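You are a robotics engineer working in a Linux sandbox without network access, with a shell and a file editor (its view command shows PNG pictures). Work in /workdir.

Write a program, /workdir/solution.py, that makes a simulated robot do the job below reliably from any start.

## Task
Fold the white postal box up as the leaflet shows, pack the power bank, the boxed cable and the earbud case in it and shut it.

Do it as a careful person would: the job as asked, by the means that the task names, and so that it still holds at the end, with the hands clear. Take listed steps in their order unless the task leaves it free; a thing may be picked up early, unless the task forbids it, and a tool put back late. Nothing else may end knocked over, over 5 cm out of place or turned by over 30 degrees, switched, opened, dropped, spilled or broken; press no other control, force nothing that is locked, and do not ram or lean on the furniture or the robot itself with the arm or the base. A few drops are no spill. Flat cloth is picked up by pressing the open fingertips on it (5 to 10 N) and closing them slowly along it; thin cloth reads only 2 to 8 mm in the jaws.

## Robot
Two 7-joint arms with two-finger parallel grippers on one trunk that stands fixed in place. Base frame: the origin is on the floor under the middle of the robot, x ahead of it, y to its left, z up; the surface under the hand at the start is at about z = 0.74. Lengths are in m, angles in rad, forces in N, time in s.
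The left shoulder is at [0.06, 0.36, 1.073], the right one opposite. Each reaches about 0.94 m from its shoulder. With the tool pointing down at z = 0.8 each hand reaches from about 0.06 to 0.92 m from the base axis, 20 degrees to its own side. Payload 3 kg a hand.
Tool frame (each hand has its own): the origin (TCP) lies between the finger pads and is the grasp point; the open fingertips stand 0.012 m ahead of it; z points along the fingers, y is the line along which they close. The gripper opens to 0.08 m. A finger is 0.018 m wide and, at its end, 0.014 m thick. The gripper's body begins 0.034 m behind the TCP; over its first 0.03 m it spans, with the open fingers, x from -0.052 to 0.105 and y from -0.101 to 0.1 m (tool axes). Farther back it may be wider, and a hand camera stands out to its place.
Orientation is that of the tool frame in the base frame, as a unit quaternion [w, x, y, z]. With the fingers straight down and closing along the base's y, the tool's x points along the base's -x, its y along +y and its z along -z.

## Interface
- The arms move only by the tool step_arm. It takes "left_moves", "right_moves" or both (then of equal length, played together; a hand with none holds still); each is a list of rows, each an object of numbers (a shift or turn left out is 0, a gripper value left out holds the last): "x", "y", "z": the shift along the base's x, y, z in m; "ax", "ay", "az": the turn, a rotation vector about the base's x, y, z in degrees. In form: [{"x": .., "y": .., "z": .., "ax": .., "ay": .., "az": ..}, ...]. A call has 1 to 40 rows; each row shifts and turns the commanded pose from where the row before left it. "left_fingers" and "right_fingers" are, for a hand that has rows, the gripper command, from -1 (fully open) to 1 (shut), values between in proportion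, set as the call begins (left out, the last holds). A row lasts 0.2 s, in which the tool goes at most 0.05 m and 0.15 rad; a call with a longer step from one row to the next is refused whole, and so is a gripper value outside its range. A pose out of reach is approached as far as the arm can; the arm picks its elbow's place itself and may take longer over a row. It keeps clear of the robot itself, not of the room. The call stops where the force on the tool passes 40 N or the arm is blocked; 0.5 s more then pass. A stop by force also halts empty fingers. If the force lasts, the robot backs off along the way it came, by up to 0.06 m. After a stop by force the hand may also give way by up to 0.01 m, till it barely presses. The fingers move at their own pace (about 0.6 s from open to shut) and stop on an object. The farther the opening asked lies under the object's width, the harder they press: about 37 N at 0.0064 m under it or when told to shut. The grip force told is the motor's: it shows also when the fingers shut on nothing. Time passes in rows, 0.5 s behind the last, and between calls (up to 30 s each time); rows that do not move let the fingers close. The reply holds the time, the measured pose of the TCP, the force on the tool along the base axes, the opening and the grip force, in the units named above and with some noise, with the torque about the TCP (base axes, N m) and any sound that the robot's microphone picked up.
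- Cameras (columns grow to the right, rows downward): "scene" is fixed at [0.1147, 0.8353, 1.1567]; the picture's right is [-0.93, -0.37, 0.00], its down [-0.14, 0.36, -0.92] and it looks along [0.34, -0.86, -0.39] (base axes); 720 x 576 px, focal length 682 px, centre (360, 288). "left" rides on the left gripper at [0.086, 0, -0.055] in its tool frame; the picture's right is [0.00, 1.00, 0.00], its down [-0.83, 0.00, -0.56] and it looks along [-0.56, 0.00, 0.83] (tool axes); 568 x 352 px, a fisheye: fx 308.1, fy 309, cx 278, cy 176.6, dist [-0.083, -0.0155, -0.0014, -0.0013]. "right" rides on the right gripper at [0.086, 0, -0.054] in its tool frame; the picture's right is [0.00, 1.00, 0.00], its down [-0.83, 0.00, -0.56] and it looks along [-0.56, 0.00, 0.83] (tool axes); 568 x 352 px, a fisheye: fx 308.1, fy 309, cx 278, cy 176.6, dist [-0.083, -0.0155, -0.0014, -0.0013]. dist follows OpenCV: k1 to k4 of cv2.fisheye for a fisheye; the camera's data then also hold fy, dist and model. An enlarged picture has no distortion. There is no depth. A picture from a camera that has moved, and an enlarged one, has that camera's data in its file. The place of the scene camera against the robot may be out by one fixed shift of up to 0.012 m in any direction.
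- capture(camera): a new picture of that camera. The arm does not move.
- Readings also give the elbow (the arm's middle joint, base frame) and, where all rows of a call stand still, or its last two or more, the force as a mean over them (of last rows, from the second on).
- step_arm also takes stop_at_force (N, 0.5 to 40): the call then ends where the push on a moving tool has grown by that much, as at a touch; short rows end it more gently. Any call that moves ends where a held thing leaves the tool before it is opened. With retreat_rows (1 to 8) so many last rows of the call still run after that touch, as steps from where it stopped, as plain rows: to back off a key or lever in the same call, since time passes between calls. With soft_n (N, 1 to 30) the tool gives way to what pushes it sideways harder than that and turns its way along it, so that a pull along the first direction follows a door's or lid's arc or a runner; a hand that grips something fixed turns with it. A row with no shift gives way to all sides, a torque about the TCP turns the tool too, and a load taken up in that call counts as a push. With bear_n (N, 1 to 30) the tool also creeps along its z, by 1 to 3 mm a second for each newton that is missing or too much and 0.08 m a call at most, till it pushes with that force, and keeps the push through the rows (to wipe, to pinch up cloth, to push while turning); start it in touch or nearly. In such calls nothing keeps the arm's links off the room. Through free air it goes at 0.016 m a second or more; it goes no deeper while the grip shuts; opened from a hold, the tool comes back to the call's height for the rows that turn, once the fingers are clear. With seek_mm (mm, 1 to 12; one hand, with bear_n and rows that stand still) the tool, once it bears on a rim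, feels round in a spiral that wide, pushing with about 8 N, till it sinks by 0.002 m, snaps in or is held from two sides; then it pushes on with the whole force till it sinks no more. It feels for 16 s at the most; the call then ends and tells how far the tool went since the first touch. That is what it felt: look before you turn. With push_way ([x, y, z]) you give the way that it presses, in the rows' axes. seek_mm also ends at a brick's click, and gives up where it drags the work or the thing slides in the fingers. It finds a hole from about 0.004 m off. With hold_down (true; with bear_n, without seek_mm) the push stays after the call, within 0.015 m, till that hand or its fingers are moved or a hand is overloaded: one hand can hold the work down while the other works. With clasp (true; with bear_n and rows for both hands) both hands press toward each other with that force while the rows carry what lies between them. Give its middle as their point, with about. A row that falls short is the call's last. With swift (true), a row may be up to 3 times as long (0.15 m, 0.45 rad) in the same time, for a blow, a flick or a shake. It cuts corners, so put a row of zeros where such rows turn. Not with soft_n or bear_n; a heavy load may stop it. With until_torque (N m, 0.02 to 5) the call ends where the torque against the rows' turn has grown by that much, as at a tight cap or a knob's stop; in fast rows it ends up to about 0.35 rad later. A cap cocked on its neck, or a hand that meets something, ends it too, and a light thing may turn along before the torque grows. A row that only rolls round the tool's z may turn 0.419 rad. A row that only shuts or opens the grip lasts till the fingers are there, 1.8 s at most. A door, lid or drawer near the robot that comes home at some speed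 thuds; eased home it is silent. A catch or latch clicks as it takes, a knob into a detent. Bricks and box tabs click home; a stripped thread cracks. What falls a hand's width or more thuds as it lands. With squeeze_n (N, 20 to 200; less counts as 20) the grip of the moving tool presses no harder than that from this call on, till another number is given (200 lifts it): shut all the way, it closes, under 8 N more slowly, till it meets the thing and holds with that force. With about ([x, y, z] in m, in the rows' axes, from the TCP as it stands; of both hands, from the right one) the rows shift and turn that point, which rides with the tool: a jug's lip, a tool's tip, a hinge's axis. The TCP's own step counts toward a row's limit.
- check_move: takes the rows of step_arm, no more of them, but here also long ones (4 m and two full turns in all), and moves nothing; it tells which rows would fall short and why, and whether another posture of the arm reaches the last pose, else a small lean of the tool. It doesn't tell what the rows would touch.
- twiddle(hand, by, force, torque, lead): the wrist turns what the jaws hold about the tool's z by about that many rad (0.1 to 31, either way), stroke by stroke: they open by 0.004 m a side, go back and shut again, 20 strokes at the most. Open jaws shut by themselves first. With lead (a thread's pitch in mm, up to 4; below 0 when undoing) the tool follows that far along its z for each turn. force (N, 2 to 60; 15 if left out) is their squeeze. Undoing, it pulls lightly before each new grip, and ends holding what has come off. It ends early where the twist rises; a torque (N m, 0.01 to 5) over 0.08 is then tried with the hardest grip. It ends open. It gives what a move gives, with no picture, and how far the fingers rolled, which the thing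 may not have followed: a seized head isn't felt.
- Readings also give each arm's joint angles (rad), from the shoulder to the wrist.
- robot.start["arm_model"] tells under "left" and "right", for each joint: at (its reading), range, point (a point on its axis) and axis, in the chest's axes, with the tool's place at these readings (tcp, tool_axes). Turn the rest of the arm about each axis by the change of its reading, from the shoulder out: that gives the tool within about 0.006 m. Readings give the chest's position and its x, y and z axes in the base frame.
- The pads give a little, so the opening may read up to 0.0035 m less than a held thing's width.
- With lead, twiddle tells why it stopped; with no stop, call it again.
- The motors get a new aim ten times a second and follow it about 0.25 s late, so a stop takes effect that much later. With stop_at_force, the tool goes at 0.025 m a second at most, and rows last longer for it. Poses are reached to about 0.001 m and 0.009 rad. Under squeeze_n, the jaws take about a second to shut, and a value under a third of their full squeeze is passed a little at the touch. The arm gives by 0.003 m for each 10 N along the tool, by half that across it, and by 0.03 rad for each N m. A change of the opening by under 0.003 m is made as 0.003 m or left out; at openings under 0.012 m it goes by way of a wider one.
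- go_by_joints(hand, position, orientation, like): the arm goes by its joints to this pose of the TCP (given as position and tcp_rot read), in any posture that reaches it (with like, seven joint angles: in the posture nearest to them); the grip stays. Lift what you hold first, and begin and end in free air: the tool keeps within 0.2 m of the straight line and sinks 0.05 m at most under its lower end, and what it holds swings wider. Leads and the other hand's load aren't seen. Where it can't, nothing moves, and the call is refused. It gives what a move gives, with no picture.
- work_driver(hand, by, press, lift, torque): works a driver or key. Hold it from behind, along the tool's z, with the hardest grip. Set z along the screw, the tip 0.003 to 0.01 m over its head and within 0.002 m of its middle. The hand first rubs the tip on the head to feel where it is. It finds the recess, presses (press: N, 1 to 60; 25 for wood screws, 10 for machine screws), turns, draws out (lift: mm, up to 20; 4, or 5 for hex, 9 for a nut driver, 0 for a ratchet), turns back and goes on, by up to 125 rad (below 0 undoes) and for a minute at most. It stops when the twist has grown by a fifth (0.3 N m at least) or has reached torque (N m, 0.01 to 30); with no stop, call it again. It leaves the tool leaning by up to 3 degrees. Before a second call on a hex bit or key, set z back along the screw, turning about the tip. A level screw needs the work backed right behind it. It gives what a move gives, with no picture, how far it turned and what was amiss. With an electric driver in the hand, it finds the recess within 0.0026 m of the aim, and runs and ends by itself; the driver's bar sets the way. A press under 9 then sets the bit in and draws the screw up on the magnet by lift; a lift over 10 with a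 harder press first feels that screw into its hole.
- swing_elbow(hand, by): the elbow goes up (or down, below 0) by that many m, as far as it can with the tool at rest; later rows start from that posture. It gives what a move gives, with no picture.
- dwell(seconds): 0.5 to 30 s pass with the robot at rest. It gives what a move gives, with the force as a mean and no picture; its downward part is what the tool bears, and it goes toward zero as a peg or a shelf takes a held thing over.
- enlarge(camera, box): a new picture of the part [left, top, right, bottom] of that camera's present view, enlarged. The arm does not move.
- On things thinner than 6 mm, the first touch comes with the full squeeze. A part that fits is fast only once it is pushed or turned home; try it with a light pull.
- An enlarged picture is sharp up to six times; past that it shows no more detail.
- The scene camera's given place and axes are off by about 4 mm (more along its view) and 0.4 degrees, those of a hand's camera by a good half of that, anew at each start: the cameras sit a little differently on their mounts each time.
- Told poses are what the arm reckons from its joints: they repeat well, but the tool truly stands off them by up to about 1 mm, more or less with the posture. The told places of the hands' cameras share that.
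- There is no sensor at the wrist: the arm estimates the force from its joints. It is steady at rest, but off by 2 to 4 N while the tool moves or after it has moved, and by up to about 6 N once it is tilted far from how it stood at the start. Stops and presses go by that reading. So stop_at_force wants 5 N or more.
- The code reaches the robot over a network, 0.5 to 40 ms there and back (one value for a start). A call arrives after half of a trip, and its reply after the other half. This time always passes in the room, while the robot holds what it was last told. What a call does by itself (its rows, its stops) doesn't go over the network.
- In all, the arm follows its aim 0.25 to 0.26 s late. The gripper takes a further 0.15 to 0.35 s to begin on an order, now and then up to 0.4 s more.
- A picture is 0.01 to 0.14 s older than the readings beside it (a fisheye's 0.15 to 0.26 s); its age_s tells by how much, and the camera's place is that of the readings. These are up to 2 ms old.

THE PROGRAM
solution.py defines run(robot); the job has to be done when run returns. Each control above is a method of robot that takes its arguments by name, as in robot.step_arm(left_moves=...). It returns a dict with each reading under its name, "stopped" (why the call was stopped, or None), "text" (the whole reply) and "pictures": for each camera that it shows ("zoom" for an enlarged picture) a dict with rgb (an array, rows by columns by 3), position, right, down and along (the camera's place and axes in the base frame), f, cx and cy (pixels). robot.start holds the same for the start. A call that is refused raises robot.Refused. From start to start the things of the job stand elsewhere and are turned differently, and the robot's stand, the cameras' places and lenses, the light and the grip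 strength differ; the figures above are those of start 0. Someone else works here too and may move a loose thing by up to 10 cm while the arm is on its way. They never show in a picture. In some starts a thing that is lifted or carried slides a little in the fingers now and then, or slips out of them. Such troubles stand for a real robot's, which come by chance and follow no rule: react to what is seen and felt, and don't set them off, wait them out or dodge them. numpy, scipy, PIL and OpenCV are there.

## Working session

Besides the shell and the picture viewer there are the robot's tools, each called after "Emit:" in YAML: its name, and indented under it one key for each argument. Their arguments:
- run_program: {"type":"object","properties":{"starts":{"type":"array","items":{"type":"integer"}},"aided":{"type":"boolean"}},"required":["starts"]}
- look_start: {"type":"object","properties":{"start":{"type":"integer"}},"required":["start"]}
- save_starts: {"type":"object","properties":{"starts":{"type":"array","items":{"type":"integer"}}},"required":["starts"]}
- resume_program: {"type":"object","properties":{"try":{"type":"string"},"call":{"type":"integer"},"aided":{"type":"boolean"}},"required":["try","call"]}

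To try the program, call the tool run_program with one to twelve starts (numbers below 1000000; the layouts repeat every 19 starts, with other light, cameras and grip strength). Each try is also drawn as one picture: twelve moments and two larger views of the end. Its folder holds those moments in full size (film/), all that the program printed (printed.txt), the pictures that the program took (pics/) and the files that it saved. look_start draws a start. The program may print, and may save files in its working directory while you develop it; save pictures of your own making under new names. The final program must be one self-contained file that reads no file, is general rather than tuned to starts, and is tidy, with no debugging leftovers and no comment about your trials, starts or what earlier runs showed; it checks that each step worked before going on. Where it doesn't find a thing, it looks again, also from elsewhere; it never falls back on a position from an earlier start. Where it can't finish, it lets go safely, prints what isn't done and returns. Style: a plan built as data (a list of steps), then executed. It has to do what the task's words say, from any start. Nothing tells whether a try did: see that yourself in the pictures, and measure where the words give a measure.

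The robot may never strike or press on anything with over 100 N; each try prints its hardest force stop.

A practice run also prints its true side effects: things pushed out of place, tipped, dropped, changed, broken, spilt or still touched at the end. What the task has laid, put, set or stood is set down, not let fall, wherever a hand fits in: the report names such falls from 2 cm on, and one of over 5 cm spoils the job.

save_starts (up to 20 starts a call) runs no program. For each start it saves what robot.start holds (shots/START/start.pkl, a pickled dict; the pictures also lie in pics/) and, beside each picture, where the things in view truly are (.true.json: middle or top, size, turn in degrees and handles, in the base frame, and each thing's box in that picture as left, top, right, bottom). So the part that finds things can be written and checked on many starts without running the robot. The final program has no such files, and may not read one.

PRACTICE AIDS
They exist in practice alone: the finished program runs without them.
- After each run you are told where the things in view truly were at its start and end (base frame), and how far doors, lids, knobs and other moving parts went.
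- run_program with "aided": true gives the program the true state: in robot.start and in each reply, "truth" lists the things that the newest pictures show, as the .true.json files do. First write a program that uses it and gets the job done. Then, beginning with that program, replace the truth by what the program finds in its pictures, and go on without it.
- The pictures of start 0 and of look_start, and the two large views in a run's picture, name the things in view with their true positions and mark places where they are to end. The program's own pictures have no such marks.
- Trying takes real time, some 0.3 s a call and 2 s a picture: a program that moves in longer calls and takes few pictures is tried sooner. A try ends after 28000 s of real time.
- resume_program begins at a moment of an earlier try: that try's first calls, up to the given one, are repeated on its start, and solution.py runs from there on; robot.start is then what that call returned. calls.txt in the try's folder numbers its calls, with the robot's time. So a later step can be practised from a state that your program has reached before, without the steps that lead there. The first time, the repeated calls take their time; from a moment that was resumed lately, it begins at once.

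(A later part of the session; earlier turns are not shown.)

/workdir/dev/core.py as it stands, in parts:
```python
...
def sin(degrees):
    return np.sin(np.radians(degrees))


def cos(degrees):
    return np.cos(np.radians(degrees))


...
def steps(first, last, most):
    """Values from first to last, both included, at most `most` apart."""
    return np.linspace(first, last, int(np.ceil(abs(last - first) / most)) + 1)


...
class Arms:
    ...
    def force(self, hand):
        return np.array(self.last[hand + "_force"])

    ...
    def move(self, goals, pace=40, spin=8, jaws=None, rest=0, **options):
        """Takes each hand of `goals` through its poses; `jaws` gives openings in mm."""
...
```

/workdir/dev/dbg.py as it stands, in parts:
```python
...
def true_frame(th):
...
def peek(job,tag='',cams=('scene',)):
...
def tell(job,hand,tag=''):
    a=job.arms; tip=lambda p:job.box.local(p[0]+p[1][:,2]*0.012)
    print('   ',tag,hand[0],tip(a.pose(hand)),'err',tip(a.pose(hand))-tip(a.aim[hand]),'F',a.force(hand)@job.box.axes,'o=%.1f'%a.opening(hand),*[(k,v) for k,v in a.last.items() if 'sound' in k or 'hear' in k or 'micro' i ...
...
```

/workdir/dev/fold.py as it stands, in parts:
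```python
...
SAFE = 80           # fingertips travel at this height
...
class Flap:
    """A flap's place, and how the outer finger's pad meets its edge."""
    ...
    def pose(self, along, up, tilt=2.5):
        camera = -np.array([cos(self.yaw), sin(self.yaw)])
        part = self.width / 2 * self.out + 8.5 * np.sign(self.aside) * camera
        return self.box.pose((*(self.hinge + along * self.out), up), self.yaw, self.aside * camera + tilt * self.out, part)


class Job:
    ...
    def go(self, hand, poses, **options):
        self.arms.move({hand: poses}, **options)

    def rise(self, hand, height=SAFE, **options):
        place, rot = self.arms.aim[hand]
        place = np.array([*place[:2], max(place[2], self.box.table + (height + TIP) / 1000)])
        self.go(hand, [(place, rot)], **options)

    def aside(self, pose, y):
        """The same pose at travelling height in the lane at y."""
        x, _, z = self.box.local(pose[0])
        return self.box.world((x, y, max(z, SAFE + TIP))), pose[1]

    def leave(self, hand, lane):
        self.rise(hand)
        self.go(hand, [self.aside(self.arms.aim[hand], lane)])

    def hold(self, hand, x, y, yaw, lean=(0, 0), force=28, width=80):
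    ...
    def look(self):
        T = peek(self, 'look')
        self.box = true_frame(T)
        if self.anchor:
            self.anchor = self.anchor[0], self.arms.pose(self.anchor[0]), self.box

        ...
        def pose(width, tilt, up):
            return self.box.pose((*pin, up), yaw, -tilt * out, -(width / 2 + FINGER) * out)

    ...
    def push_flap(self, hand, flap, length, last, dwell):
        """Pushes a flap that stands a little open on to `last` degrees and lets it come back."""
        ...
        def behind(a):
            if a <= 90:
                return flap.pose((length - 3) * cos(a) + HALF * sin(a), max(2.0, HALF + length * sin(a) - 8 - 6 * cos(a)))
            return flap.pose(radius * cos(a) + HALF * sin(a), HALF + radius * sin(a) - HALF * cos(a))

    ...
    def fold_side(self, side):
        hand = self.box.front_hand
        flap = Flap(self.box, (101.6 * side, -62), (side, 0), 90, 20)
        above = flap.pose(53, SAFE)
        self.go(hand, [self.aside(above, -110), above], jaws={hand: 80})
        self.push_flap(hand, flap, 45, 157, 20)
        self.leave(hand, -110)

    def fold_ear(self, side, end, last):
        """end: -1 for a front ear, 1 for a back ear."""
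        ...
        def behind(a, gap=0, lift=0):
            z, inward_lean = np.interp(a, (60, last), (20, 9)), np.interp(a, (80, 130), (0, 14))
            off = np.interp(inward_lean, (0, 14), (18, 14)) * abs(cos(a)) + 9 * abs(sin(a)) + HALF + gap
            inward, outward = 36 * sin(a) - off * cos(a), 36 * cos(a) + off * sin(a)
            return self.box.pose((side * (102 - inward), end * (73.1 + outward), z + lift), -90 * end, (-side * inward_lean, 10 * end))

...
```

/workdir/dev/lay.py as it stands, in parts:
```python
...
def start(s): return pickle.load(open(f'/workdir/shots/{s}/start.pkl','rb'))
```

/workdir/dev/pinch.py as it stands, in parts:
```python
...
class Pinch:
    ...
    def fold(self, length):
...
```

```bash
cd /workdir && cat dev/fold.py dev/dbg.py dev/e6.py; cat mk.sh pr.sh
```

```text
# ---------------------------------------------------------------- the folding moves

CARD = 2.8
FINGER = 14
HALF = 1.4          # half the card's thickness; the creases lie this high over the table
SAFE = 80           # fingertips travel at this height


def chain(lengths, angles):
    """The end of a row of panels folded by `angles`: how far out, how high, and its slope."""
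    slopes = np.cumsum(angles)
    return np.dot(lengths, cos(slopes)), np.dot(lengths, sin(slopes)), slopes[-1]


class Flap:
    """A flap's place, and how the outer finger's pad meets its edge."""

    def __init__(self, box, hinge, out, yaw, aside, width=80):
        self.box, self.hinge, self.out = box, np.array(hinge), np.array(out)
        self.yaw, self.aside, self.width = yaw, aside, width

    def pose(self, along, up, tilt=2.5):
        camera = -np.array([cos(self.yaw), sin(self.yaw)])
        part = self.width / 2 * self.out + 8.5 * np.sign(self.aside) * camera
        return self.box.pose((*(self.hinge + along * self.out), up), self.yaw, self.aside * camera + tilt * self.out, part)


class Job:
    def __init__(self, robot):
        self.robot = robot
        self.arms = Arms(robot)
        self.box = self.anchor = None

    def go(self, hand, poses, **options):
        self.arms.move({hand: poses}, **options)

    def rise(self, hand, height=SAFE, **options):
        place, rot = self.arms.aim[hand]
        place = np.array([*place[:2], max(place[2], self.box.table + (height + TIP) / 1000)])
        self.go(hand, [(place, rot)], **options)

    def aside(self, pose, y):
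        """The same pose at travelling height in the lane at y."""
        x, _, z = self.box.local(pose[0])
        return self.box.world((x, y, max(z, SAFE + TIP))), pose[1]

    def leave(self, hand, lane):
        self.rise(hand)
        self.go(hand, [self.aside(self.arms.aim[hand], lane)])

    def hold(self, hand, x, y, yaw, lean=(0, 0), force=28, width=80):
        pose = self.box.pose
        self.go(hand, [pose((x, y, SAFE), yaw, lean), pose((x, y, 14), yaw, lean)], jaws={hand: width})
        free = self.arms.force(hand)
        self.go(hand, [pose((x, y, 2.8 - 0.22 * force), yaw, lean)], pace=4, rest=1)
        for _ in range(3):
            lack = [0, 0, force] - (self.arms.force(hand) - free * [1, 1, 0])
            if np.abs(lack).max() < 3:
                break
            place, rot = self.arms.aim[hand]
            self.go(hand, [(place - lack * [0.0003, 0.0003, 0.00025], rot)], pace=3, rest=1)
        self.anchor = hand, self.arms.pose(hand), self.box
        tell(self, hand, 'hold')

    def follow_holder(self):
        hand, (place, rot), box = self.anchor
        now, turned = self.arms.pose(hand)
        spin = Rotation.from_matrix(turned @ rot.T).as_rotvec(degrees=True)[2]
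        origin = now + TIP / 1000 * turned[:, 2] + turn("z", spin) @ (box.origin - place - TIP / 1000 * rot[:, 2])
        self.box = Frame(*origin[:2], box.yaw + spin, box.table)

    def look(self):
        T = peek(self, 'look')
        self.box = true_frame(T)
        if self.anchor:
            self.anchor = self.anchor[0], self.arms.pose(self.anchor[0]), self.box

    def lift_flap(self, hand, edge, out, yaw, last=18, force=26):
        """One finger pins the card while the other's pad is pressed to the flap's edge; tilting
        the hand then takes that edge up by friction. Returns the tilt up to which it held."""
        arms, out = self.arms, np.array(out)
        pin = np.array(edge) - (80 + FINGER - 6) * out
        sink, twist, held = 0.3 * force, 0, 0

        def pose(width, tilt, up):
            return self.box.pose((*pin, up), yaw, -tilt * out, -(width / 2 + FINGER) * out)

        def lean(width, tilt, ask):
            nonlocal sink, twist
            sink += np.clip(0.35 * (force - arms.force(hand)[2]), -3, 3)
            self.insist(hand, pose(width, tilt + 1 + twist, CARD - sink), pace=3, spin=2, jaws={hand: ask})
            tilted = np.degrees(np.arcsin(arms.pose(hand)[1][:, 2] @ self.box.axes @ [*out, 0]))
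            twist = np.clip(twist + 0.7 * (tilt - tilted), -1, 2)
            tell(self, hand, 'tilt %.1f/%.1f grip %.0f sink %.1f' % (tilt, tilted, arms.last[hand + '_grasp_force'], sink))

        self.go(hand, [pose(80, -1.8, SAFE)])
        arms.grip(hand, 80, squeeze_n=20)
        self.go(hand, [pose(80, -1.8, 9)], pace=25)
        self.go(hand, [pose(80, -1.8, CARD - 0.5)], pace=3)
        self.go(hand, [pose(74, -1.8, CARD - 0.5)], pace=1, jaws={hand: 74}, rest=1)
        tell(self, hand, 'light')
        self.go(hand, [pose(74, -0.8, CARD - sink)], pace=2, rest=1)
        tell(self, hand, 'landed')
        for _ in range(3):
            ask = arms.opening(hand) - 4.5
            lean(ask + 3.5, -1.5, ask)
            if arms.opening(hand) > ask + 1.5:
                break
        for tilt in steps(-1.5, last, 4)[1:]:
            lean(arms.opening(hand) - tilt / 12, tilt, arms.opening(hand) - 4.5)
            if arms.last[hand + "_grasp_force"] < 3:
                break
            held = tilt
        tell(self, hand, 'held %.0f' % held); peek(self, 'carried')
        for width, tilt in np.linspace((arms.opening(hand), tilt), (80, tilt - 8), 3)[1:]:
            lean(width, tilt, width)
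        self.go(hand, [pose(80, tilt, 8)], pace=5)
        self.go(hand, [pose(80, 0, SAFE)], pace=25, squeeze_n=200)
        return held

    def push_flap(self, hand, flap, length, last, dwell):
        """Pushes a flap that stands a little open on to `last` degrees and lets it come back."""
        radius = length - 8

        def behind(a):
            if a <= 90:
                return flap.pose((length - 3) * cos(a) + HALF * sin(a), max(2.0, HALF + length * sin(a) - 8 - 6 * cos(a)))
            return flap.pose(radius * cos(a) + HALF * sin(a), HALF + radius * sin(a) - HALF * cos(a))

        self.go(hand, [flap.pose(length + 8, 20), flap.pose(length + 8, 3)], pace=12)
        self.go(hand, [behind(a) for a in steps(18, last, 7)], pace=7)
        tell(self, hand, 'over'); peek(self, 'over')
        if dwell:
            self.arms.wait(dwell)
        self.go(hand, [behind(a) for a in steps(last, max(10, last * 0.5 - 12), 12)[1:]], pace=15)
        self.follow_holder()

    def fold_side(self, side):
        hand = self.box.front_hand
        flap = Flap(self.box, (101.6 * side, -62), (side, 0), 90, 20)
        above = flap.pose(53, SAFE)
        self.go(hand, [self.aside(above, -110), above], jaws={hand: 80})
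        self.push_flap(hand, flap, 45, 157, 20)
        self.leave(hand, -110)

    def fold_ear(self, side, end, last):
        """end: -1 for a front ear, 1 for a back ear."""
        hand = self.box.front_hand if end < 0 else self.box.lid_hand

        def behind(a, gap=0, lift=0):
            z, inward_lean = np.interp(a, (60, last), (20, 9)), np.interp(a, (80, 130), (0, 14))
            off = np.interp(inward_lean, (0, 14), (18, 14)) * abs(cos(a)) + 9 * abs(sin(a)) + HALF + gap
            inward, outward = 36 * sin(a) - off * cos(a), 36 * cos(a) + off * sin(a)
            return self.box.pose((side * (102 - inward), end * (73.1 + outward), z + lift), -90 * end, (-side * inward_lean, 10 * end))

        self.arms.grip(hand, 0)
        self.go(hand, [behind(-25, 8, SAFE - 20), behind(-25, 8)])
        self.go(hand, [behind(a) for a in steps(-25, last, 10)], pace=9)
        peek(self, 'ear over')
        self.arms.wait(4)
        self.go(hand, [behind(a, 0, np.interp(a, (60, last), (-11, 0))) for a in steps(last, 60, 15)[1:]], pace=15)
        self.leave(hand, 110 * end)

    def raise_front(self):
        hand, panels = self.box.front_hand, (45, 6.9, 43.5)
        self.lift_flap(hand, (0, -172), (0, -1), 0, 20)
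        self.follow_holder()
        peek(self, 'front lifted')
        flap = Flap(self.box, (0, -76.6), (0, -1), 0, 0, 45)
        path = []
        for a in steps(0, 60, 4):
            along, up, _ = chain(panels, (a, 6 + min(a, 12), 6 + min(a, 12)))
            path.append(flap.pose(along - 3, max(4.5, up - 9), min(15 + 0.5 * a, 35)))
        self.go(hand, [flap.pose(106, 20, 15), flap.pose(106, 4.5, 15)], pace=12, jaws={hand: 45})
        self.go(hand, path, pace=7)
        tell(self, hand, 'front up'); peek(self, 'front up')
        self.go(hand, [flap.pose(70, 70, 30), flap.pose(100, 55, 20)], pace=15)
        self.rise(hand)
        self.follow_holder()
        peek(self, 'front rests')

    def insist(self, hand, pose, **options):
        """Goes on to the pose where the card, slipping under the finger, ends the move early."""
        for _ in range(3):
            try:
                return self.go(hand, [pose], **options)
            except Failed as stop:
                print('   !!', stop)
                trouble = stop
        raise trouble

    def roll_front(self):
        hand, pose, width = self.box.front_hand, self.box.pose, 48

        def behind(wall, top, inner, reach, gap=0, lift=0):
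            along, up, slope = chain((45, 6.9, reach), (wall, top, inner))
            lean = np.interp(slope, (40, 90), (20, 35))
            off = HALF + 7 * abs(sin(slope + lean))
            return pose((0, -76.6 - along - off * sin(slope) - gap, HALF + up - off * cos(slope) + lift), 0, (0, -lean), (0, width / 2 + 7))

        self.go(hand, [behind(20, 6, 6, 30, gap=24, lift=40), behind(20, 6, 6, 30, gap=24)], pace=20, jaws={hand: width})
        self.go(hand, [behind(20, 6, 6, 30)] + [behind(a, 12, 12, np.interp(a, (25, 90), (30, 12))) for a in steps(25, 90, 5)], pace=7)
        tell(self, hand, 'upright'); peek(self, 'upright', ('scene',))
        for top, inner, reach in ((30, 20, 13), (50, 20, 16), (70, 25, 20), (90, 30, 25), (100, 35, 28)):
            self.insist(hand, behind(92, top, inner, reach), pace=3)
            tell(self, hand, 'over'); peek(self, 'over', ('scene',))
        self.leave(self.box.lid_hand, 140)
        for a in (50, 62, 75, 85):
            reach = np.interp(a, (40, 90), (24, 33))
            y, z = -69.7 + reach * cos(a) + HALF * sin(a), 45 - reach * sin(a) + HALF * cos(a)
            lean = np.interp(a, (35, 75), (35, 0))
            width = max((y + 79.5) / cos(lean), 15)
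            self.insist(hand, pose((0, y, z), 0, (0, -lean), (0, width / 2)), pace=3, spin=3, jaws={hand: width})
            tell(self, hand, 'roll %d' % a); peek(self, 'roll', (hand,))
        self.arms.grip(hand, 0, squeeze_n=25, rest=5)
        tell(self, hand, 'pinch'); peek(self, 'pinch', (hand,))
        self.arms.grip(hand, 40, rest=3)
        peek(self, 'open', (hand, 'zoom'))

# ---- debugging helpers
np.set_printoptions(precision=1, suppress=True, linewidth=200)
PIV={'inner wall':(0,-.1285),'wall top':(0,-.1216),'front wall':(0,-.0766),'right front ear':(.1247,-.0731),'left front ear':(-.1247,-.0731),'right lid wing':(.097,.1933),'left lid wing':(-.097,.1933),'right back ear':(.1247,.0731),'left back ear':(-.1247,.0731),'right side':(.1016,0),'left side':(-.1016,0),'lid':(0,.1216),'lid flap':(0,.2646),'back wall':(0,.0766)}
def true_frame(th):
    A=[(0,0)];Bq=[th['white postal box']['centre'][:2]]
    for k,v in PIV.items():
        t=th.get('white postal box '+k)
        if t and t['pivot'][2]<0.7435: A.append(v);Bq.append(t['pivot'][:2])
    if len(A)<4: return Frame(*Bq[0],th['white postal box']['yaw'])
    A=np.array(A);Bq=np.array(Bq);a=A-A.mean(0);b=Bq-Bq.mean(0)
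    yaw=np.degrees(np.arctan2((a[:,0]*b[:,1]-a[:,1]*b[:,0]).sum(),(a*b).sum()))
    return Frame(*(Bq.mean(0)-turn('z',yaw)[:2,:2]@A.mean(0)),yaw)
def peek(job,tag='',cams=('scene',)):
    T={}
    for c in cams:
        if c=='zoom':
            sc=job.robot.start['pictures']['scene'] if 'scene' in job.robot.start.get('pictures',{}) else job.robot.capture(camera='scene')['pictures']['scene']
            d=job.box.world([0,20,30])-sc['position']; z=d@sc['along']; u,v=sc['cx']+sc['f']*(d@sc['right'])/z, sc['cy']+sc['f']*(d@sc['down'])/z; w=sc['f']*0.2/z
            r=job.robot.enlarge(camera='scene',box=[max(0,int(u-w)),max(0,int(v-w*.8)),min(720,int(u+w)),min(576,int(v+w*.8))])
        else: r=job.robot.capture(camera=c)
        for t in r.get('truth',[]): T[t['name']]=t
    bx=T.get('white postal box')
    ab=lambda k:''.join(w[0] if i<len(k.split())-1 else w[:4] for i,w in enumerate(k.split()))
    print('  ##',tag,'t=%.0f'%job.arms.last['clock'],bx and (job.box.local(bx['centre']),bx['yaw'],bx['tilt']),' '.join('%s=%.0f'%(ab(k[17:]),t['now']) for k,t in T.items() if 'now' in t and abs(t['now'])>1))
    return T
def tell(job,hand,tag=''):
    a=job.arms; tip=lambda p:job.box.local(p[0]+p[1][:,2]*0.012)
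    print('   ',tag,hand[0],tip(a.pose(hand)),'err',tip(a.pose(hand))-tip(a.aim[hand]),'F',a.force(hand)@job.box.axes,'o=%.1f'%a.opening(hand),*[(k,v) for k,v in a.last.items() if 'sound' in k or 'hear' in k or 'micro' in k])
def resync(job,hands=HANDS,dz=0.03):
    a=job.arms; a.last=job.robot.step_arm(**{h+'_moves':[{'z':dz/3}]*3+[{}]*2 for h in hands})
    a.aim.update({h:a.pose(h) for h in hands})

def run(robot):
    j=Job(robot); j.box=true_frame({t['name']:t for t in robot.start['truth']}); b=j.box
    print(b.x,b.y,b.yaw); W,L=b.front_hand,b.lid_hand
    j.arms.move({W:[b.pose((0,-50,200),90)],L:[b.pose((0,250,250),-90)]})
    for s in (1,-1):
        j.lift_flap(W,(146.5*s,0),(s,0),90); j.look()
    j.leave(W,-130)
    j.hold(L,0,55,-90,(0,4),force=28); j.look()
    for s in (1,-1):
        j.fold_side(s); peek(j,'side')
    j.look()
    for s in (1,-1):
        j.fold_ear(s,-1,155); peek(j,'ear')
#!/bin/bash
cd /workdir; cat "$@" > solution.py; python3 -m py_compile solution.py
#!/bin/bash
d=$(ls -d /workdir/runs/* | tail -1); echo $d; sed -e 's/array(//; s/\]), /] /; s/  */ /g' $d/printed.txt | cut -c1-${W:-150} | head -${1:-60} | tail -n +${2:-1}
```

```bash
cd /workdir && cat dev/fold_old.py | sed -n 1,200p; cat dev/vis0.py; ls shots/5 shots/5/pics; ls runs/023_start5 runs/023_start5/*
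```

```text
# ---------------------------------------------------------------- the folding moves

HALF = 1.4          # half the card's thickness; the creases lie this high over the table
SAFE = 80           # fingertips travel at this height


def chain(lengths, angles):
    """The end of a row of panels folded by `angles`: how far out, how high, and its slope."""
    slopes = np.cumsum(angles)
    return np.dot(lengths, cos(slopes)), np.dot(lengths, sin(slopes)), slopes[-1]


class Flap:
    """A flap's place, and how the outer finger's pad meets its edge."""

    def __init__(self, box, hinge, out, yaw, aside, width=80):
        self.box, self.hinge, self.out = box, np.array(hinge), np.array(out)
        self.yaw, self.aside, self.width = yaw, aside, width

    def pose(self, along, up, tilt=2.5):
        camera = -np.array([cos(self.yaw), sin(self.yaw)])
        part = self.width / 2 * self.out + 8.5 * np.sign(self.aside) * camera
        return self.box.pose((*(self.hinge + along * self.out), up), self.yaw, self.aside * camera + tilt * self.out, part)


class Job:
    def __init__(self, robot):
        self.robot = robot
        self.arms = Arms(robot)
        self.box = None

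    def go(self, hand, poses, **options):
        self.arms.move({hand: poses}, **options)

    def rise(self, hand, height=SAFE, **options):
        place, rot = self.arms.aim[hand]
        place = np.array([*place[:2], max(place[2], self.box.table + (height + TIP) / 1000)])
        self.go(hand, [(place, rot)], **options)

    def aside(self, pose, y):
        """The same pose at travelling height in the lane at y."""
        x, _, z = self.box.local(pose[0])
        return self.box.world((x, y, max(z, SAFE + TIP))), pose[1]

    def leave(self, hand, lane):
        self.rise(hand)
        self.go(hand, [self.aside(self.arms.aim[hand], lane)])

    def hold(self, hand, x, y, yaw, lean=(0, 0), force=28, width=80):
        pose = self.box.pose
        self.go(hand, [pose((x, y, SAFE), yaw, lean), pose((x, y, 14), yaw, lean)], jaws={hand: width})
        free = self.arms.force(hand)
        self.go(hand, [pose((x, y, 2.8 - 0.22 * force), yaw, lean)], pace=4, rest=1)
        for _ in range(3):
            lack = [0, 0, force] - (self.arms.force(hand) - free * [1, 1, 0])
            if np.abs(lack).max() < 3:
                break
            place, rot = self.arms.aim[hand]
            self.go(hand, [(place - lack * [0.0003, 0.0003, 0.00025], rot)], pace=3, rest=1)
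        self.anchor = hand, self.arms.pose(hand), self.box
        tell(self, hand, 'hold')

    def follow_holder(self):
        hand, (place, rot), box = self.anchor
        now, turned = self.arms.pose(hand)
        spin = Rotation.from_matrix(turned @ rot.T).as_rotvec(degrees=True)[2]
        origin = now + TIP / 1000 * turned[:, 2] + turn("z", spin) @ (box.origin - place - TIP / 1000 * rot[:, 2])
        self.box = Frame(*origin[:2], box.yaw + spin, box.table)

    def lift_flap(self, hand, flap, edges, push, lane):
        """Pushes the pad against the flap's edge and takes the edge up with it by friction. A lift
        that slips still leaves the edge a little raised, so that the next one grips better."""
        length = edges[0][0]
        above = flap.pose(length + 7, SAFE)
        self.go(hand, [self.aside(above, lane), above], jaws={hand: flap.width})
        for _ in range(4):
            flap.box = self.box
            out = self.box.axes @ [*flap.out, 0]
            self.go(hand, [flap.pose(length + 7, 9)], pace=20)
            free = self.arms.force(hand)
            self.go(hand, [flap.pose(length + 6, -1)], pace=3)
            inset = 0.25 * push
            for along, up, slope in edges:
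                for _ in range(2 if up else 5):
                    self.go(hand, [flap.pose(along - inset * cos(slope), up - 1 - inset * sin(slope))], pace=4 if up else 2)
                    felt = (self.arms.force(hand) - free) @ (out * cos(slope) + [0, 0, sin(slope)])
                    tell(self, hand, 'slope %.0f inset %.1f felt %.1f' % (slope, inset, felt)); tell(self, self.anchor[0], '      ')
                    if felt > push - 1.5 or (up and felt < 4):
                        break
                    inset += min(0.45 * (push - felt), 3)
                if felt < 4:
                    break
            peek(self, 'up')
            self.go(hand, [flap.pose(length + 9, max(up, 9))], pace=10)
            self.follow_holder()
            flap.box = self.box
            if felt >= 4:
                return
        raise Failed("the flap slips off the finger")

    def push_flap(self, hand, flap, length, last, dwell):
        """Pushes a flap that stands a little open on to `last` degrees and lets it come back."""
        radius = length - 8

        def behind(a):
            if a <= 90:
                return flap.pose((length - 3) * cos(a) + HALF * sin(a), max(2.0, HALF + length * sin(a) - 8 - 6 * cos(a)))
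            return flap.pose(radius * cos(a) + HALF * sin(a), HALF + radius * sin(a) - HALF * cos(a))

        self.go(hand, [flap.pose(length + 8, 20), flap.pose(length + 8, 3)], pace=12)
        self.go(hand, [behind(a) for a in steps(18, last, 7)], pace=7)
        tell(self, hand, 'over'); peek(self, 'over')
        if dwell:
            self.arms.wait(dwell)
        self.go(hand, [behind(a) for a in steps(last, max(10, last * 0.5 - 12), 12)[1:]], pace=15)
        self.follow_holder()

    def fold_side(self, side):
        hand = self.box.front_hand
        self.lift_flap(hand, Flap(self.box, (101.6 * side, -25), (side, 0), 90, 22), [chain([45], [a]) for a in (0, 8, 16, 24, 32)], 15, -110)
        peek(self, 'lifted')
        self.push_flap(hand, Flap(self.box, (101.6 * side, -64), (side, 0), 90, 20), 45, 157, 20)
        self.leave(hand, -110)

    def fold_ear(self, side, end, last):
        """end: -1 for a front ear, 1 for a back ear."""
        hand = self.box.front_hand if end < 0 else self.box.lid_hand

        def behind(a, gap=0, lift=0):
            z, inward_lean = np.interp(a, (60, last), (20, 9)), np.interp(a, (80, 130), (0, 14))
            off = np.interp(inward_lean, (0, 14), (18, 14)) * abs(cos(a)) + 9 * abs(sin(a)) + HALF + gap
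            inward, outward = 36 * sin(a) - off * cos(a), 36 * cos(a) + off * sin(a)
            return self.box.pose((side * (102 - inward), end * (73.1 + outward), z + lift), -90 * end, (-side * inward_lean, 10 * end))

        self.go(hand, [behind(-25, 10, SAFE - 20), behind(-25, 10)], jaws={hand: 0})
        self.go(hand, [behind(a) for a in steps(-25, last, 10)], pace=9)
        peek(self, 'ear over')
        self.arms.wait(4)
        self.go(hand, [behind(a, 0, np.interp(a, (60, last), (-11, 0))) for a in steps(last, 60, 15)[1:]], pace=15)
        self.leave(hand, 110 * end)

    def raise_front(self):
        hand, panels = self.box.front_hand, (45, 6.9, 43.5)
        edges = [chain(panels, (0.9 * min(a, 10), a, a)) for a in range(0, 29, 4)]
        self.lift_flap(hand, Flap(self.box, (0, -76.6), (0, -1), 0, 0), edges, 19, -160)
        peek(self, 'front lifted')
        flap = Flap(self.box, (0, -76.6), (0, -1), 0, 0, 45)
        path = []
        for a in steps(0, 60, 4):
            along, up, _ = chain(panels, (a, 6 + min(a, 12), 6 + min(a, 12)))
            path.append(flap.pose(along - 3, max(4.5, up - 9), min(15 + 0.5 * a, 35)))
        self.go(hand, [flap.pose(106, 20, 15), flap.pose(106, 4.5, 15)], pace=12, jaws={hand: 45})
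        self.go(hand, path, pace=7)
        tell(self, hand, 'front up'); peek(self, 'front up')
        self.go(hand, [flap.pose(70, 70, 30), flap.pose(100, 55, 20)], pace=15)
        self.rise(hand)
        self.follow_holder()
        peek(self, 'front rests')

    def insist(self, hand, pose, **options):
        """Goes on to the pose where the card, slipping under the finger, ends the move early."""
        for _ in range(3):
            try:
                return self.go(hand, [pose], **options)
            except Failed as stop:
                print('   !!', stop)
                trouble = stop
        raise trouble

    def roll_front(self):
        hand, pose, width = self.box.front_hand, self.box.pose, 48

        def behind(wall, top, inner, reach, gap=0, lift=0):
            along, up, slope = chain((45, 6.9, reach), (wall, top, inner))
            lean = np.interp(slope, (40, 90), (20, 35))
            off = HALF + 7 * abs(sin(slope + lean))
            return pose((0, -76.6 - along - off * sin(slope) - gap, HALF + up - off * cos(slope) + lift), 0, (0, -lean), (0, width / 2 + 7))

        self.go(hand, [behind(20, 6, 6, 30, gap=24, lift=40), behind(20, 6, 6, 30, gap=24)], pace=20, jaws={hand: width})
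        self.go(hand, [behind(20, 6, 6, 30)] + [behind(a, 12, 12, np.interp(a, (25, 90), (30, 12))) for a in steps(25, 90, 5)], pace=7)
        tell(self, hand, 'upright'); peek(self, 'upright', ('scene',))
        for top, inner, reach in ((30, 20, 13), (50, 20, 16), (70, 25, 20), (90, 30, 25), (100, 35, 28)):
            self.insist(hand, behind(92, top, inner, reach), pace=3)
            tell(self, hand, 'over'); peek(self, 'over', ('scene',))
        self.leave(self.box.lid_hand, 140)
        for a in (50, 62, 75, 85):
            reach = np.interp(a, (40, 90), (24, 33))
            y, z = -69.7 + reach * cos(a) + HALF * sin(a), 45 - reach * sin(a) + HALF * cos(a)
            lean = np.interp(a, (35, 75), (35, 0))
            width = max((y + 79.5) / cos(lean), 15)
            self.insist(hand, pose((0, y, z), 0, (0, -lean), (0, width / 2)), pace=3, spin=3, jaws={hand: width})
            tell(self, hand, 'roll %d' % a); peek(self, 'roll', (hand,))
        self.arms.grip(hand, 0, squeeze_n=25, rest=5)
        tell(self, hand, 'pinch'); peek(self, 'pinch', (hand,))
        self.arms.grip(hand, 40, rest=3)
        peek(self, 'open', (hand, 'zoom'))
import numpy as np, json, cv2
from PIL import Image
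def load(f):
    p=json.load(open(f+'.json')); p={k:(np.array(v) if isinstance(v,list) else v) for k,v in p.items()}
    p['rgb']=np.array(Image.open(f+'.png').convert('RGB')); return p
def project(p,P):
    d=np.asarray(P,float)-p['position']; x=d@p['right']; y=d@p['down']; z=d@p['along']
    if p.get('model')=='fisheye':
        r=np.hypot(x,y)+1e-12; t=np.arctan2(r,z); k=p['dist']; td=t*(1+k[0]*t**2+k[1]*t**4+k[2]*t**6+k[3]*t**8)
        return np.stack([p['cx']+p['f']*td*x/r,p['cy']+p['fy']*td*y/r],-1)
    return np.stack([p['cx']+p['f']*x/z,p['cy']+p.get('fy',p['f'])*y/z],-1)
def ortho(p,c,yaw,xr,yr,res=0.0005,z=0.743):
    X,Y=np.meshgrid(np.arange(xr[0],xr[1],res),np.arange(yr[1],yr[0],-res))
    a=np.radians(yaw); P=np.stack([c[0]+X*np.cos(a)-Y*np.sin(a),c[1]+X*np.sin(a)+Y*np.cos(a),z+0*X],-1)
    uv=(project(p,P)-0.5).astype(np.float32)
    return cv2.remap(p['rgb'],uv[...,0],uv[...,1],cv2.INTER_CUBIC)
shots/5:
pics
start.pkl

shots/5/pics:
000_left.json
000_left.png
000_left.true.json
000_right.json
000_right.png
000_right.true.json
000_scene.json
000_scene.png
000_scene.true.json
runs/023_start5/calls.txt
runs/023_start5/film.png
runs/023_start5/printed.txt
runs/023_start5/solution.py

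runs/023_start5:
calls.txt
film
film.png
pics
printed.txt
solution.py

runs/023_start5/film:
00_0s.png
01_19s.png
02_36s.png
03_52s.png
04_69s.png
05_86s.png
06_94s.png
07_109s.png
08_126s.png
09_134s.png
10_137s.png
11_144s.png

runs/023_start5/pics:
000_left.json
000_left.png
000_right.json
000_right.png
000_scene.json
000_scene.png
016_scene.json
016_scene.png
025_scene.json
025_scene.png
035_scene.json
035_scene.png
044_scene.json
044_scene.png
053_scene.json
053_scene.png
062_scene.json
062_scene.png
072_scene.json
072_scene.png
077_scene.json
077_scene.png
079_zoom.json
079_zoom.png
081_zoom.json
081_zoom.png
086_scene.json
086_scene.png
088_scene.json
088_scene.png
090_scene.json
090_scene.png
092_scene.json
092_scene.png
094_scene.json
094_scene.png
096_scene.json
096_scene.png
098_zoom.json
098_zoom.png
100_zoom.json
100_zoom.png
```

View /workdir/start0/pics/000_scene.png

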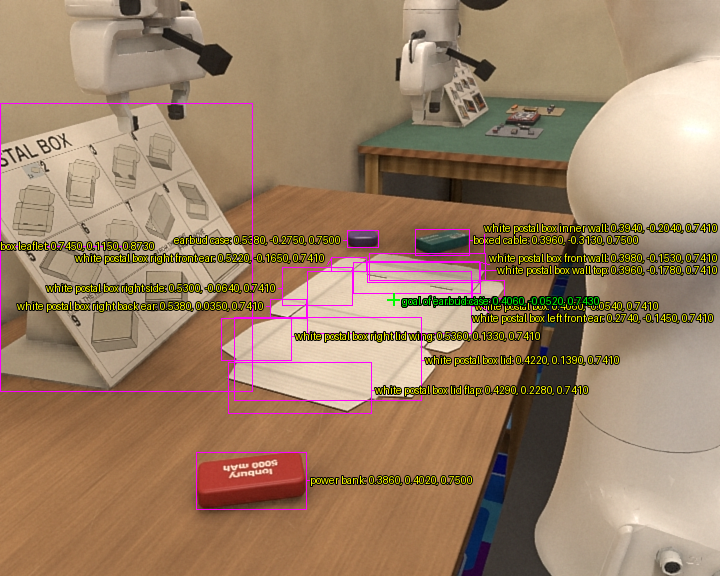

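```bash
cd /workdir && sed -n '/def hold/,/def fold_ear/p' runs/023_start5/solution.py; sed -n '/^def run/,$p' runs/023_start5/solution.py; sed -e 's/array(//; s/\]), /] /; s/  */ /g' runs/023_start5/printed.txt | cut -c1-160 | head -30; cat dev/kin.py | head -60
```

```text
    def hold(self, hand, x, y, yaw, lean=(0, 0), force=28, width=80):
        pose = self.box.pose
        self.go(hand, [pose((x, y, SAFE), yaw, lean), pose((x, y, 14), yaw, lean)], jaws={hand: width})
        self.go(hand, [pose((x, y, 2.8 - 0.22 * force), yaw, lean)], pace=4, rest=1)
        for _ in range(3):
            lack = force - self.arms.force(hand)[2]
            if abs(lack) < 3:
                break
            place, rot = self.arms.aim[hand]
            self.go(hand, [(place - [0, 0, 0.00025 * lack], rot)], pace=3, rest=1)
        tell(self, hand, 'hold')

    def lift_flap(self, hand, flap, push, upto, lane):
        """Pushes the pad against the flap's edge and takes the edge up with it by friction."""
        length, out = flap.length, self.box.axes @ [*flap.out, 0]
        above = flap.pose(length + 6, SAFE)
        self.go(hand, [self.aside(above, lane), above, flap.pose(length + 6, 9)], jaws={hand: flap.width})
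        free = self.arms.force(hand)
        self.go(hand, [flap.pose(length + 5, -1)], pace=3)
        tell(self, hand, 'down')
        reach = length - 0.3 * push
        for _ in range(4):
            self.go(hand, [flap.pose(reach, -1)], pace=2)
            lack = push - (self.arms.force(hand) - free) @ out
            tell(self, hand, 'push %.1f %.1f' % (reach, lack))
            if lack < 2:
                break
            reach -= min(0.42 * lack, 4)
        arc = steps(0, upto, 180 / length)[1:]
        ease = np.clip((arc - 30) / 40, 0, 0.6) * 0.4 * push
        self.go(hand, [flap.pose(reach - length + (length + e) * cos(a), (length + e) * sin(a) - 1, a) for a, e in zip(arc, ease)], pace=4)
        tell(self, hand, 'lift')
        self.go(hand, [flap.pose(length + 8, length * sin(upto), upto)], pace=10)

    def push_flap(self, hand, flap, last, dwell):
        """Pushes a flap that stands a little open on to `last` degrees and lets it come back."""
        radius = flap.length - 8

        def behind(a):
            if a <= 90:
                return flap.pose((flap.length - 3) * cos(a) + HALF * sin(a), max(2.0, HALF + flap.length * sin(a) - 8 - 6 * cos(a)), a)
            return flap.pose(radius * cos(a) + HALF * sin(a), HALF + radius * sin(a) - HALF * cos(a), a)

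        self.go(hand, [flap.pose(flap.length + 8, 20), flap.pose(flap.length + 8, 3)], pace=12)
        self.go(hand, [behind(a) for a in steps(18, last, 7)], pace=7)
        tell(self, hand, 'over')
        if dwell:
            self.arms.wait(dwell)
        self.go(hand, [behind(a) for a in steps(last, max(10, last * 0.5 - 12), 12)[1:]], pace=15)

    def fold_side(self, side):
        hand = self.box.front_hand
        self.lift_flap(hand, Flap(self.box, (101.6 * side, -35), (side, 0), 45, 90, 22), 17, 55, -110)
        peek(self, 'lifted')
        self.push_flap(hand, Flap(self.box, (101.6 * side, -60), (side, 0), 45, 90, 20), 154, 9)
        self.leave(hand, -110)

    def fold_ear(self, side, end, last):
def run(robot):
    j=Job(robot); j.box=true_frame({t['name']:t for t in robot.start['truth']}); b=j.box
    print(b.x,b.y,b.yaw)
    j.arms.move({b.front_hand:[b.pose((0,-150,200),90)],b.lid_hand:[b.pose((0,100,200),-90)]})
    j.hold(b.lid_hand,0,43,-90,(0,4))
    for s in (1,-1):
        j.fold_side(s); peek(j,'side')
    for s in (1,-1):
        j.fold_ear(s,-1,150); peek(j,'ear')
    j.go(b.front_hand,[b.pose((0,-170,SAFE),90),b.pose((0,-170,SAFE),0)])
    j.raise_front()
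    j.roll_front()
0.451077624807255 0.045550736176194484 2.0141324223966377
 hold l [-0.2 43. 3.5] err [-0.2 0. 9.8] F [-7.3 4.3 27.4] o=79.9
 down r [112.8 -28.1 5.8] err [ 1.1 -0.9 1.9] F [0.2 0.4 3.5] o=79.9
 push 39.9 5.9 r [106.6 -28.8 5.2] err [ 5. -1.7 1.3] F [10. 2.5 0.1] o=79.9
 push 37.4 2.6 r [106.1 -29.9 6.3] err [ 6.9 -2.8 2.4] F [13.3 -0.9 1.3] o=79.9
 push 36.4 0.7 r [105.6 -30.3 6.4] err [ 7.4 -3.2 2.5] F [15.2 -0.5 -0.5] o=79.9
 lift r [ 81.8 -28. 44.8] err [ 0.5 -0.8 0.7] F [ 1.4 0.8 -3.1] o=79.9
 ## lifted t=20 ([-0.1, -1.5, 1. ] 1.0, 0) rside=13
 over r [ 34. -52.6 30.4] err [ 4.9 -0.5 6.9] F [ 3.9 2. 10.4] o=79.9
 ## side t=40 ([ 0.9, -1.6, 1. ] 1.0, 0) rfear=-6 rside=84 rbear=-6
 down r [-111.1 -28.3 5.7] err [ 0.7 -1.2 1.7] F [-0.7 0.1 3.1] o=79.9
 push 39.9 8.7 r [-105.5 -28. 5.3] err [-3.8 -0.9 1.3] F [-8.2 -3.1 6.3] o=79.9
 push 36.3 5.5 r [-103.5 -28.5 5.3] err [-5.4 -1.3 1.3] F [-11.4 -3.4 6.1] o=79.9
 push 34.0 1.3 r [-102.5 -28.4 5.2] err [-6.8 -1.3 1.2] F [-15.5 -3.9 6.5] o=79.9
 lift r [-78.6 -28.1 44.4] err [ 0.3 -1. 0.3] F [ 1.4 -0.3 -1.8] o=79.9
 ## lifted t=53 ([5.9, 0.2, 1. ] 3.0, 0) lside=14 rside=84 rbear=-6 rfear=-6
 over r [-30.8 -52.8 28.1] err [-1.6 -0.8 4.6] F [-4.6 0.3 9.3] o=79.9
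 ## side t=73 ([ 5.9, -0.8, 1. ] 3.0, 0) lside=83 rside=84 rbear=-6 rfear=-6
 ## ear t=88 ([ 2.9, -1.7, 1. ] 2.0, 0) rfear=81 lside=83 rside=81 rbear=-6
 ## ear t=102 ([ 3.9, -1.7, 1. ] 2.0, 0) lfear=86 lside=78 rside=81 rbear=-6 rfear=81
 down r [ 0.3 -137.2 2.6] err [ 0.3 -0.2 1.9] F [-0.4 -1. 2.3] o=79.9
 push 91.2 5.0 r [ -0.3 -132.3 2. ] err [-0.3 -4.5 1.3] F [-1.2 -9.5 4.2] o=79.9
 push 89.1 0.6 r [ -0.3 -132.1 1.9] err [-0.3 -6.4 1.2] F [ -0.3 -13.9 5.3] o=79.9
 lift r [ -0. -97.2 90.5] err [-0. -0.8 1. ] F [ 1.7 -0.2 -2.2] o=79.9
 ## front lifted t=119 ([3.9, 0.3, 1. ] 2.0, 0) iwall=-1 wtop=-2 fwall=2 lside=78 rside=81 rbear=-6 lfear=86 rfear=81
 upright r [ 0.4 -111.2 68.6] err [ 0.4 -0.9 1. ] F [ 0.8 -1. -0.4] o=47.9
 ## upright t=126 ([ 3.9, -0.7, 1. ] 2.0, 0) wtop=-2 fwall=2 iwall=-1 lfear=86 rfear=81 lside=78 rside=81 rbear=-6
 over r [ 0.2 -75.3 60.8] err [ 0.2 -0.5 1.3] F [ 0.7 0.2 -0.1] o=47.9
 ## over t=128 ([ 3.9, -0.7, 1. ] 2.0, 0) fwall=2 wtop=-2 lfear=86 rfear=81 iwall=-1 lside=78 rside=81 rbear=-6
 over r [ -0.6 -61.4 35.2] err [-0.6 -0.4 1.1] F [ 1.4 0.5 -1.2] o=47.9
import pickle,numpy as np
from scipy.spatial.transform import Rotation as R
from scipy.optimize import least_squares
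M=pickle.load(open('/workdir/runs/013_start18/log.pkl','rb'))[0]
CH=np.array([0,0,1.073])
def fk(h,q):
    m=M[h]; Rm=np.eye(3); t=np.zeros(3); pts=[];axs=[]
    for i in range(7):
        p=np.array(m['point'][i]); a=np.array(m['axis'][i]); a=a/np.linalg.norm(a)
        pts.append(Rm@p+t+CH); axs.append(Rm@a)
        r=R.from_rotvec(a*(q[i]-m['at'][i])).as_matrix()
        t=Rm@(p-r@p)+t; Rm=Rm@r
    return np.array(pts),np.array(axs),Rm@np.array(m['tcp'])+t+CH,Rm@np.array(m['tool_axes']).T
def ik(h,pose,like,w=0.02):
    like=np.array(like,float); lo,hi=np.array(M[h]['range']).T
    def f(q,w):
        _,_,p,r=fk(h,q)
        return np.r_[(p-pose[0])*5,R.from_matrix(r@pose[1].T).as_rotvec(),w*(q-like)]
    s=least_squares(f,np.clip(like,lo+1e-3,hi-1e-3),bounds=(lo,hi),args=(w,))
    like=s.x; s=least_squares(f,s.x,bounds=(lo,hi),args=(0.002,))
    return s.x,np.linalg.norm(s.fun[:6])
def seg(a,b,c,d):
    s=np.linspace(0,1,25)[:,None]; P=a+(b-a)*s; Q=c+(d-c)*s
    return np.linalg.norm(P[:,None]-Q[None],axis=2).min()
def segs(h,q):
    pts,axs,p,r=fk(h,q); z=r[:,2]
    top=p-0.207*z
    return dict(fore=(pts[3],pts[4]),w6=(pts[4]-0.03*axs[5],pts[4]+0.03*axs[5]),l7=(top-0.03*z,p-0.11*z),hand=(p-0.065*z-0.07*r[:,1],p-0.065*z+0.07*r[:,1]))
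def dists(ql,qr):
    A=segs('left',ql);B=segs('right',qr)
    return {(a,b):seg(*A[a],*B[b]) for a in A for b in B}
if __name__=='__main__':
    np.set_printoptions(precision=3,suppress=True,linewidth=200)
    log=pickle.load(open('/workdir/runs/013_start18/log.pkl','rb'))[1]
    for i,l in enumerate(log):
        if 'left' not in l['goal'] and len(l['goal']['right']) and l['goal']['right'][-1][0][1]>l['aim0']['right'][0][1]:
            d=dists(l['q']['left'],l['q']['right']); k=sorted(d,key=d.get)[:4]
            print(i,'guard' if any('reach' in e for e in l['extra']) else 'force','%2.0f'%np.linalg.norm(l['F']['right']),[(a+'-'+b,int(1000*d[a,b])) for a,b in k])
    q,e=ik('right',(np.array([.55,-.03,.76]),np.diag([-1.,1,-1])),[.5,.5,0,2,0,.7,0]);print(q,e)
    d=dists([0.778,0.532,0.056,2.3,-0.087,0.309,-0.592],[0.897,0.597,-0.361,2.201,1.276,0.574,-2.189]);print([(a+'-'+b,int(1000*d[a,b])) for a,b in sorted(d,key=d.get)[:4]])
def swivel(h,q):
    pts,_,_,_=fk(h,q); u=pts[4]-pts[0]; u/=np.linalg.norm(u); e=pts[3]-pts[0]; e-=u*(e@u)
    up=np.array([0,0,1.])-u*u[2]; up/=np.linalg.norm(up); out=np.cross(up,u)*(1 if h=='left' else -1)
    return np.degrees(np.arctan2(e@out,e@up))
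def iks(h,pose,sw,like):
    lo,hi=np.array(M[h]['range']).T
    def f(q):
        _,_,p,r=fk(h,q)
        return np.r_[(p-pose[0])*5,R.from_matrix(r@pose[1].T).as_rotvec(),0.1*np.radians(swivel(h,q)-sw)]
    s=least_squares(f,np.clip(like,lo+1e-3,hi-1e-3),bounds=(lo,hi))
    return s.x,np.linalg.norm(s.fun[:6])
RAD=dict(hand=42,l7=53,w6=55,fore=60)
def margin(ql,qr):
    d=dists(ql,qr); m={k:1000*v-RAD[k[0]]-RAD[k[1]] for k,v in d.items()}; k=min(m,key=m.get); return m[k],k
```

```bash
cd /workdir && cp dev/fold.py dev/fold_onehand.py && python3 - <<'EOF'
import re
s=open('dev/fold.py').read()
a=s.index('    def lift_flap('); b=s.index('    def push_flap(')
new='''    def meet_edge(self, hand, flap, length, push):
        """Sets the pad's corner on the table beside the flap's edge and pushes it against that edge.
        Returns how far inside the edge the hand is then aimed."""
        out = self.box.axes @ [*flap.out, 0]
        self.go(hand, [flap.pose(length + 7, 8)], pace=20)
        free = self.arms.force(hand)
        self.go(hand, [flap.pose(length + 6, -1)], pace=3)
        inset = 0.3 * push
        for _ in range(4):
            self.go(hand, [flap.pose(length - inset, -1)], pace=2)
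            lack = push - (self.arms.force(hand) - free) @ out
            tell(self, hand, 'inset %.1f lack %.1f' % (inset, lack))
            if lack < 1.5:
                break
            inset += min(0.42 * lack, 4)
        return inset, free

    def lift_flap(self, hand, flap, length, push, lane):
        above = flap.pose(length + 7, SAFE)
        self.go(hand, [self.aside(above, lane), above], jaws={hand: flap.width})
        inset, free = self.meet_edge(hand, flap, length, push)
        tell(self, self.anchor[0], '      ')
        self.go(hand, [flap.pose((length - inset) * cos(a), (length - inset) * sin(a) + min(a / 6, 3) - 1) for a in steps(0, 32, 4)], pace=4)
        tell(self, hand, 'first'); peek(self, 'first')
        self.go(hand, [flap.pose(length + 7, 14)], pace=10)
        peek(self, 'rest')
        inset, free = self.meet_edge(hand, flap, length, 0.6 * push)
        self.go(hand, [flap.pose(length * cos(a) - inset * np.interp(a, (30, 70), (1, 0.5)), length * (sin(a) - sin(6)) - 1 - a / 20) for a in steps(6, 70, 5)], pace=5)
        tell(self, hand, 'second'); peek(self, 'second')
        self.go(hand, [flap.pose(length + 4, 26)], pace=10)
        self.leave(hand, lane)

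'''
s=s[:a]+new+s[b:]
s=s.replace("self.push_flap(hand, flap, 45, 157, 20)","self.push_flap(hand, flap, 45, 163, 15)")
s=s.replace("behind(-25, 8, SAFE - 20), behind(-25, 8)","behind(-38, 6, SAFE - 20), behind(-38, 6)").replace("steps(-25, last, 10)","steps(-38, last, 10)")
open('dev/fold.py','w').write(s)
EOF
cat > dev/e6.py <<'EOF'

def run(robot):
    j=Job(robot); j.box=true_frame({t['name']:t for t in robot.start['truth']}); b=j.box
    print(b.x,b.y,b.yaw); W,L=b.front_hand,b.lid_hand
    j.arms.move({W:[b.pose((0,-150,200),90)],L:[b.pose((0,150,200),-90)]})
    j.hold(L,0,26,-90,(0,20),force=30); j.look()
    for s in (1,-1):
        j.lift_flap(W,Flap(j.box,(101.6*s,-30),(s,0),90,22),45,15,-130); j.look()
    j.rise(L,20)
    j.hold(L,0,50,-90,(0,4),force=30); j.look()
    for s in (1,-1):
        j.fold_side(s); peek(j,'side')
    j.look()
    for s in (1,-1):
        j.fold_ear(s,-1,155); peek(j,'ear')
EOF
./mk.sh dev/core.py dev/dbg.py dev/fold.py dev/e6.py
```

```text
(no output)
```

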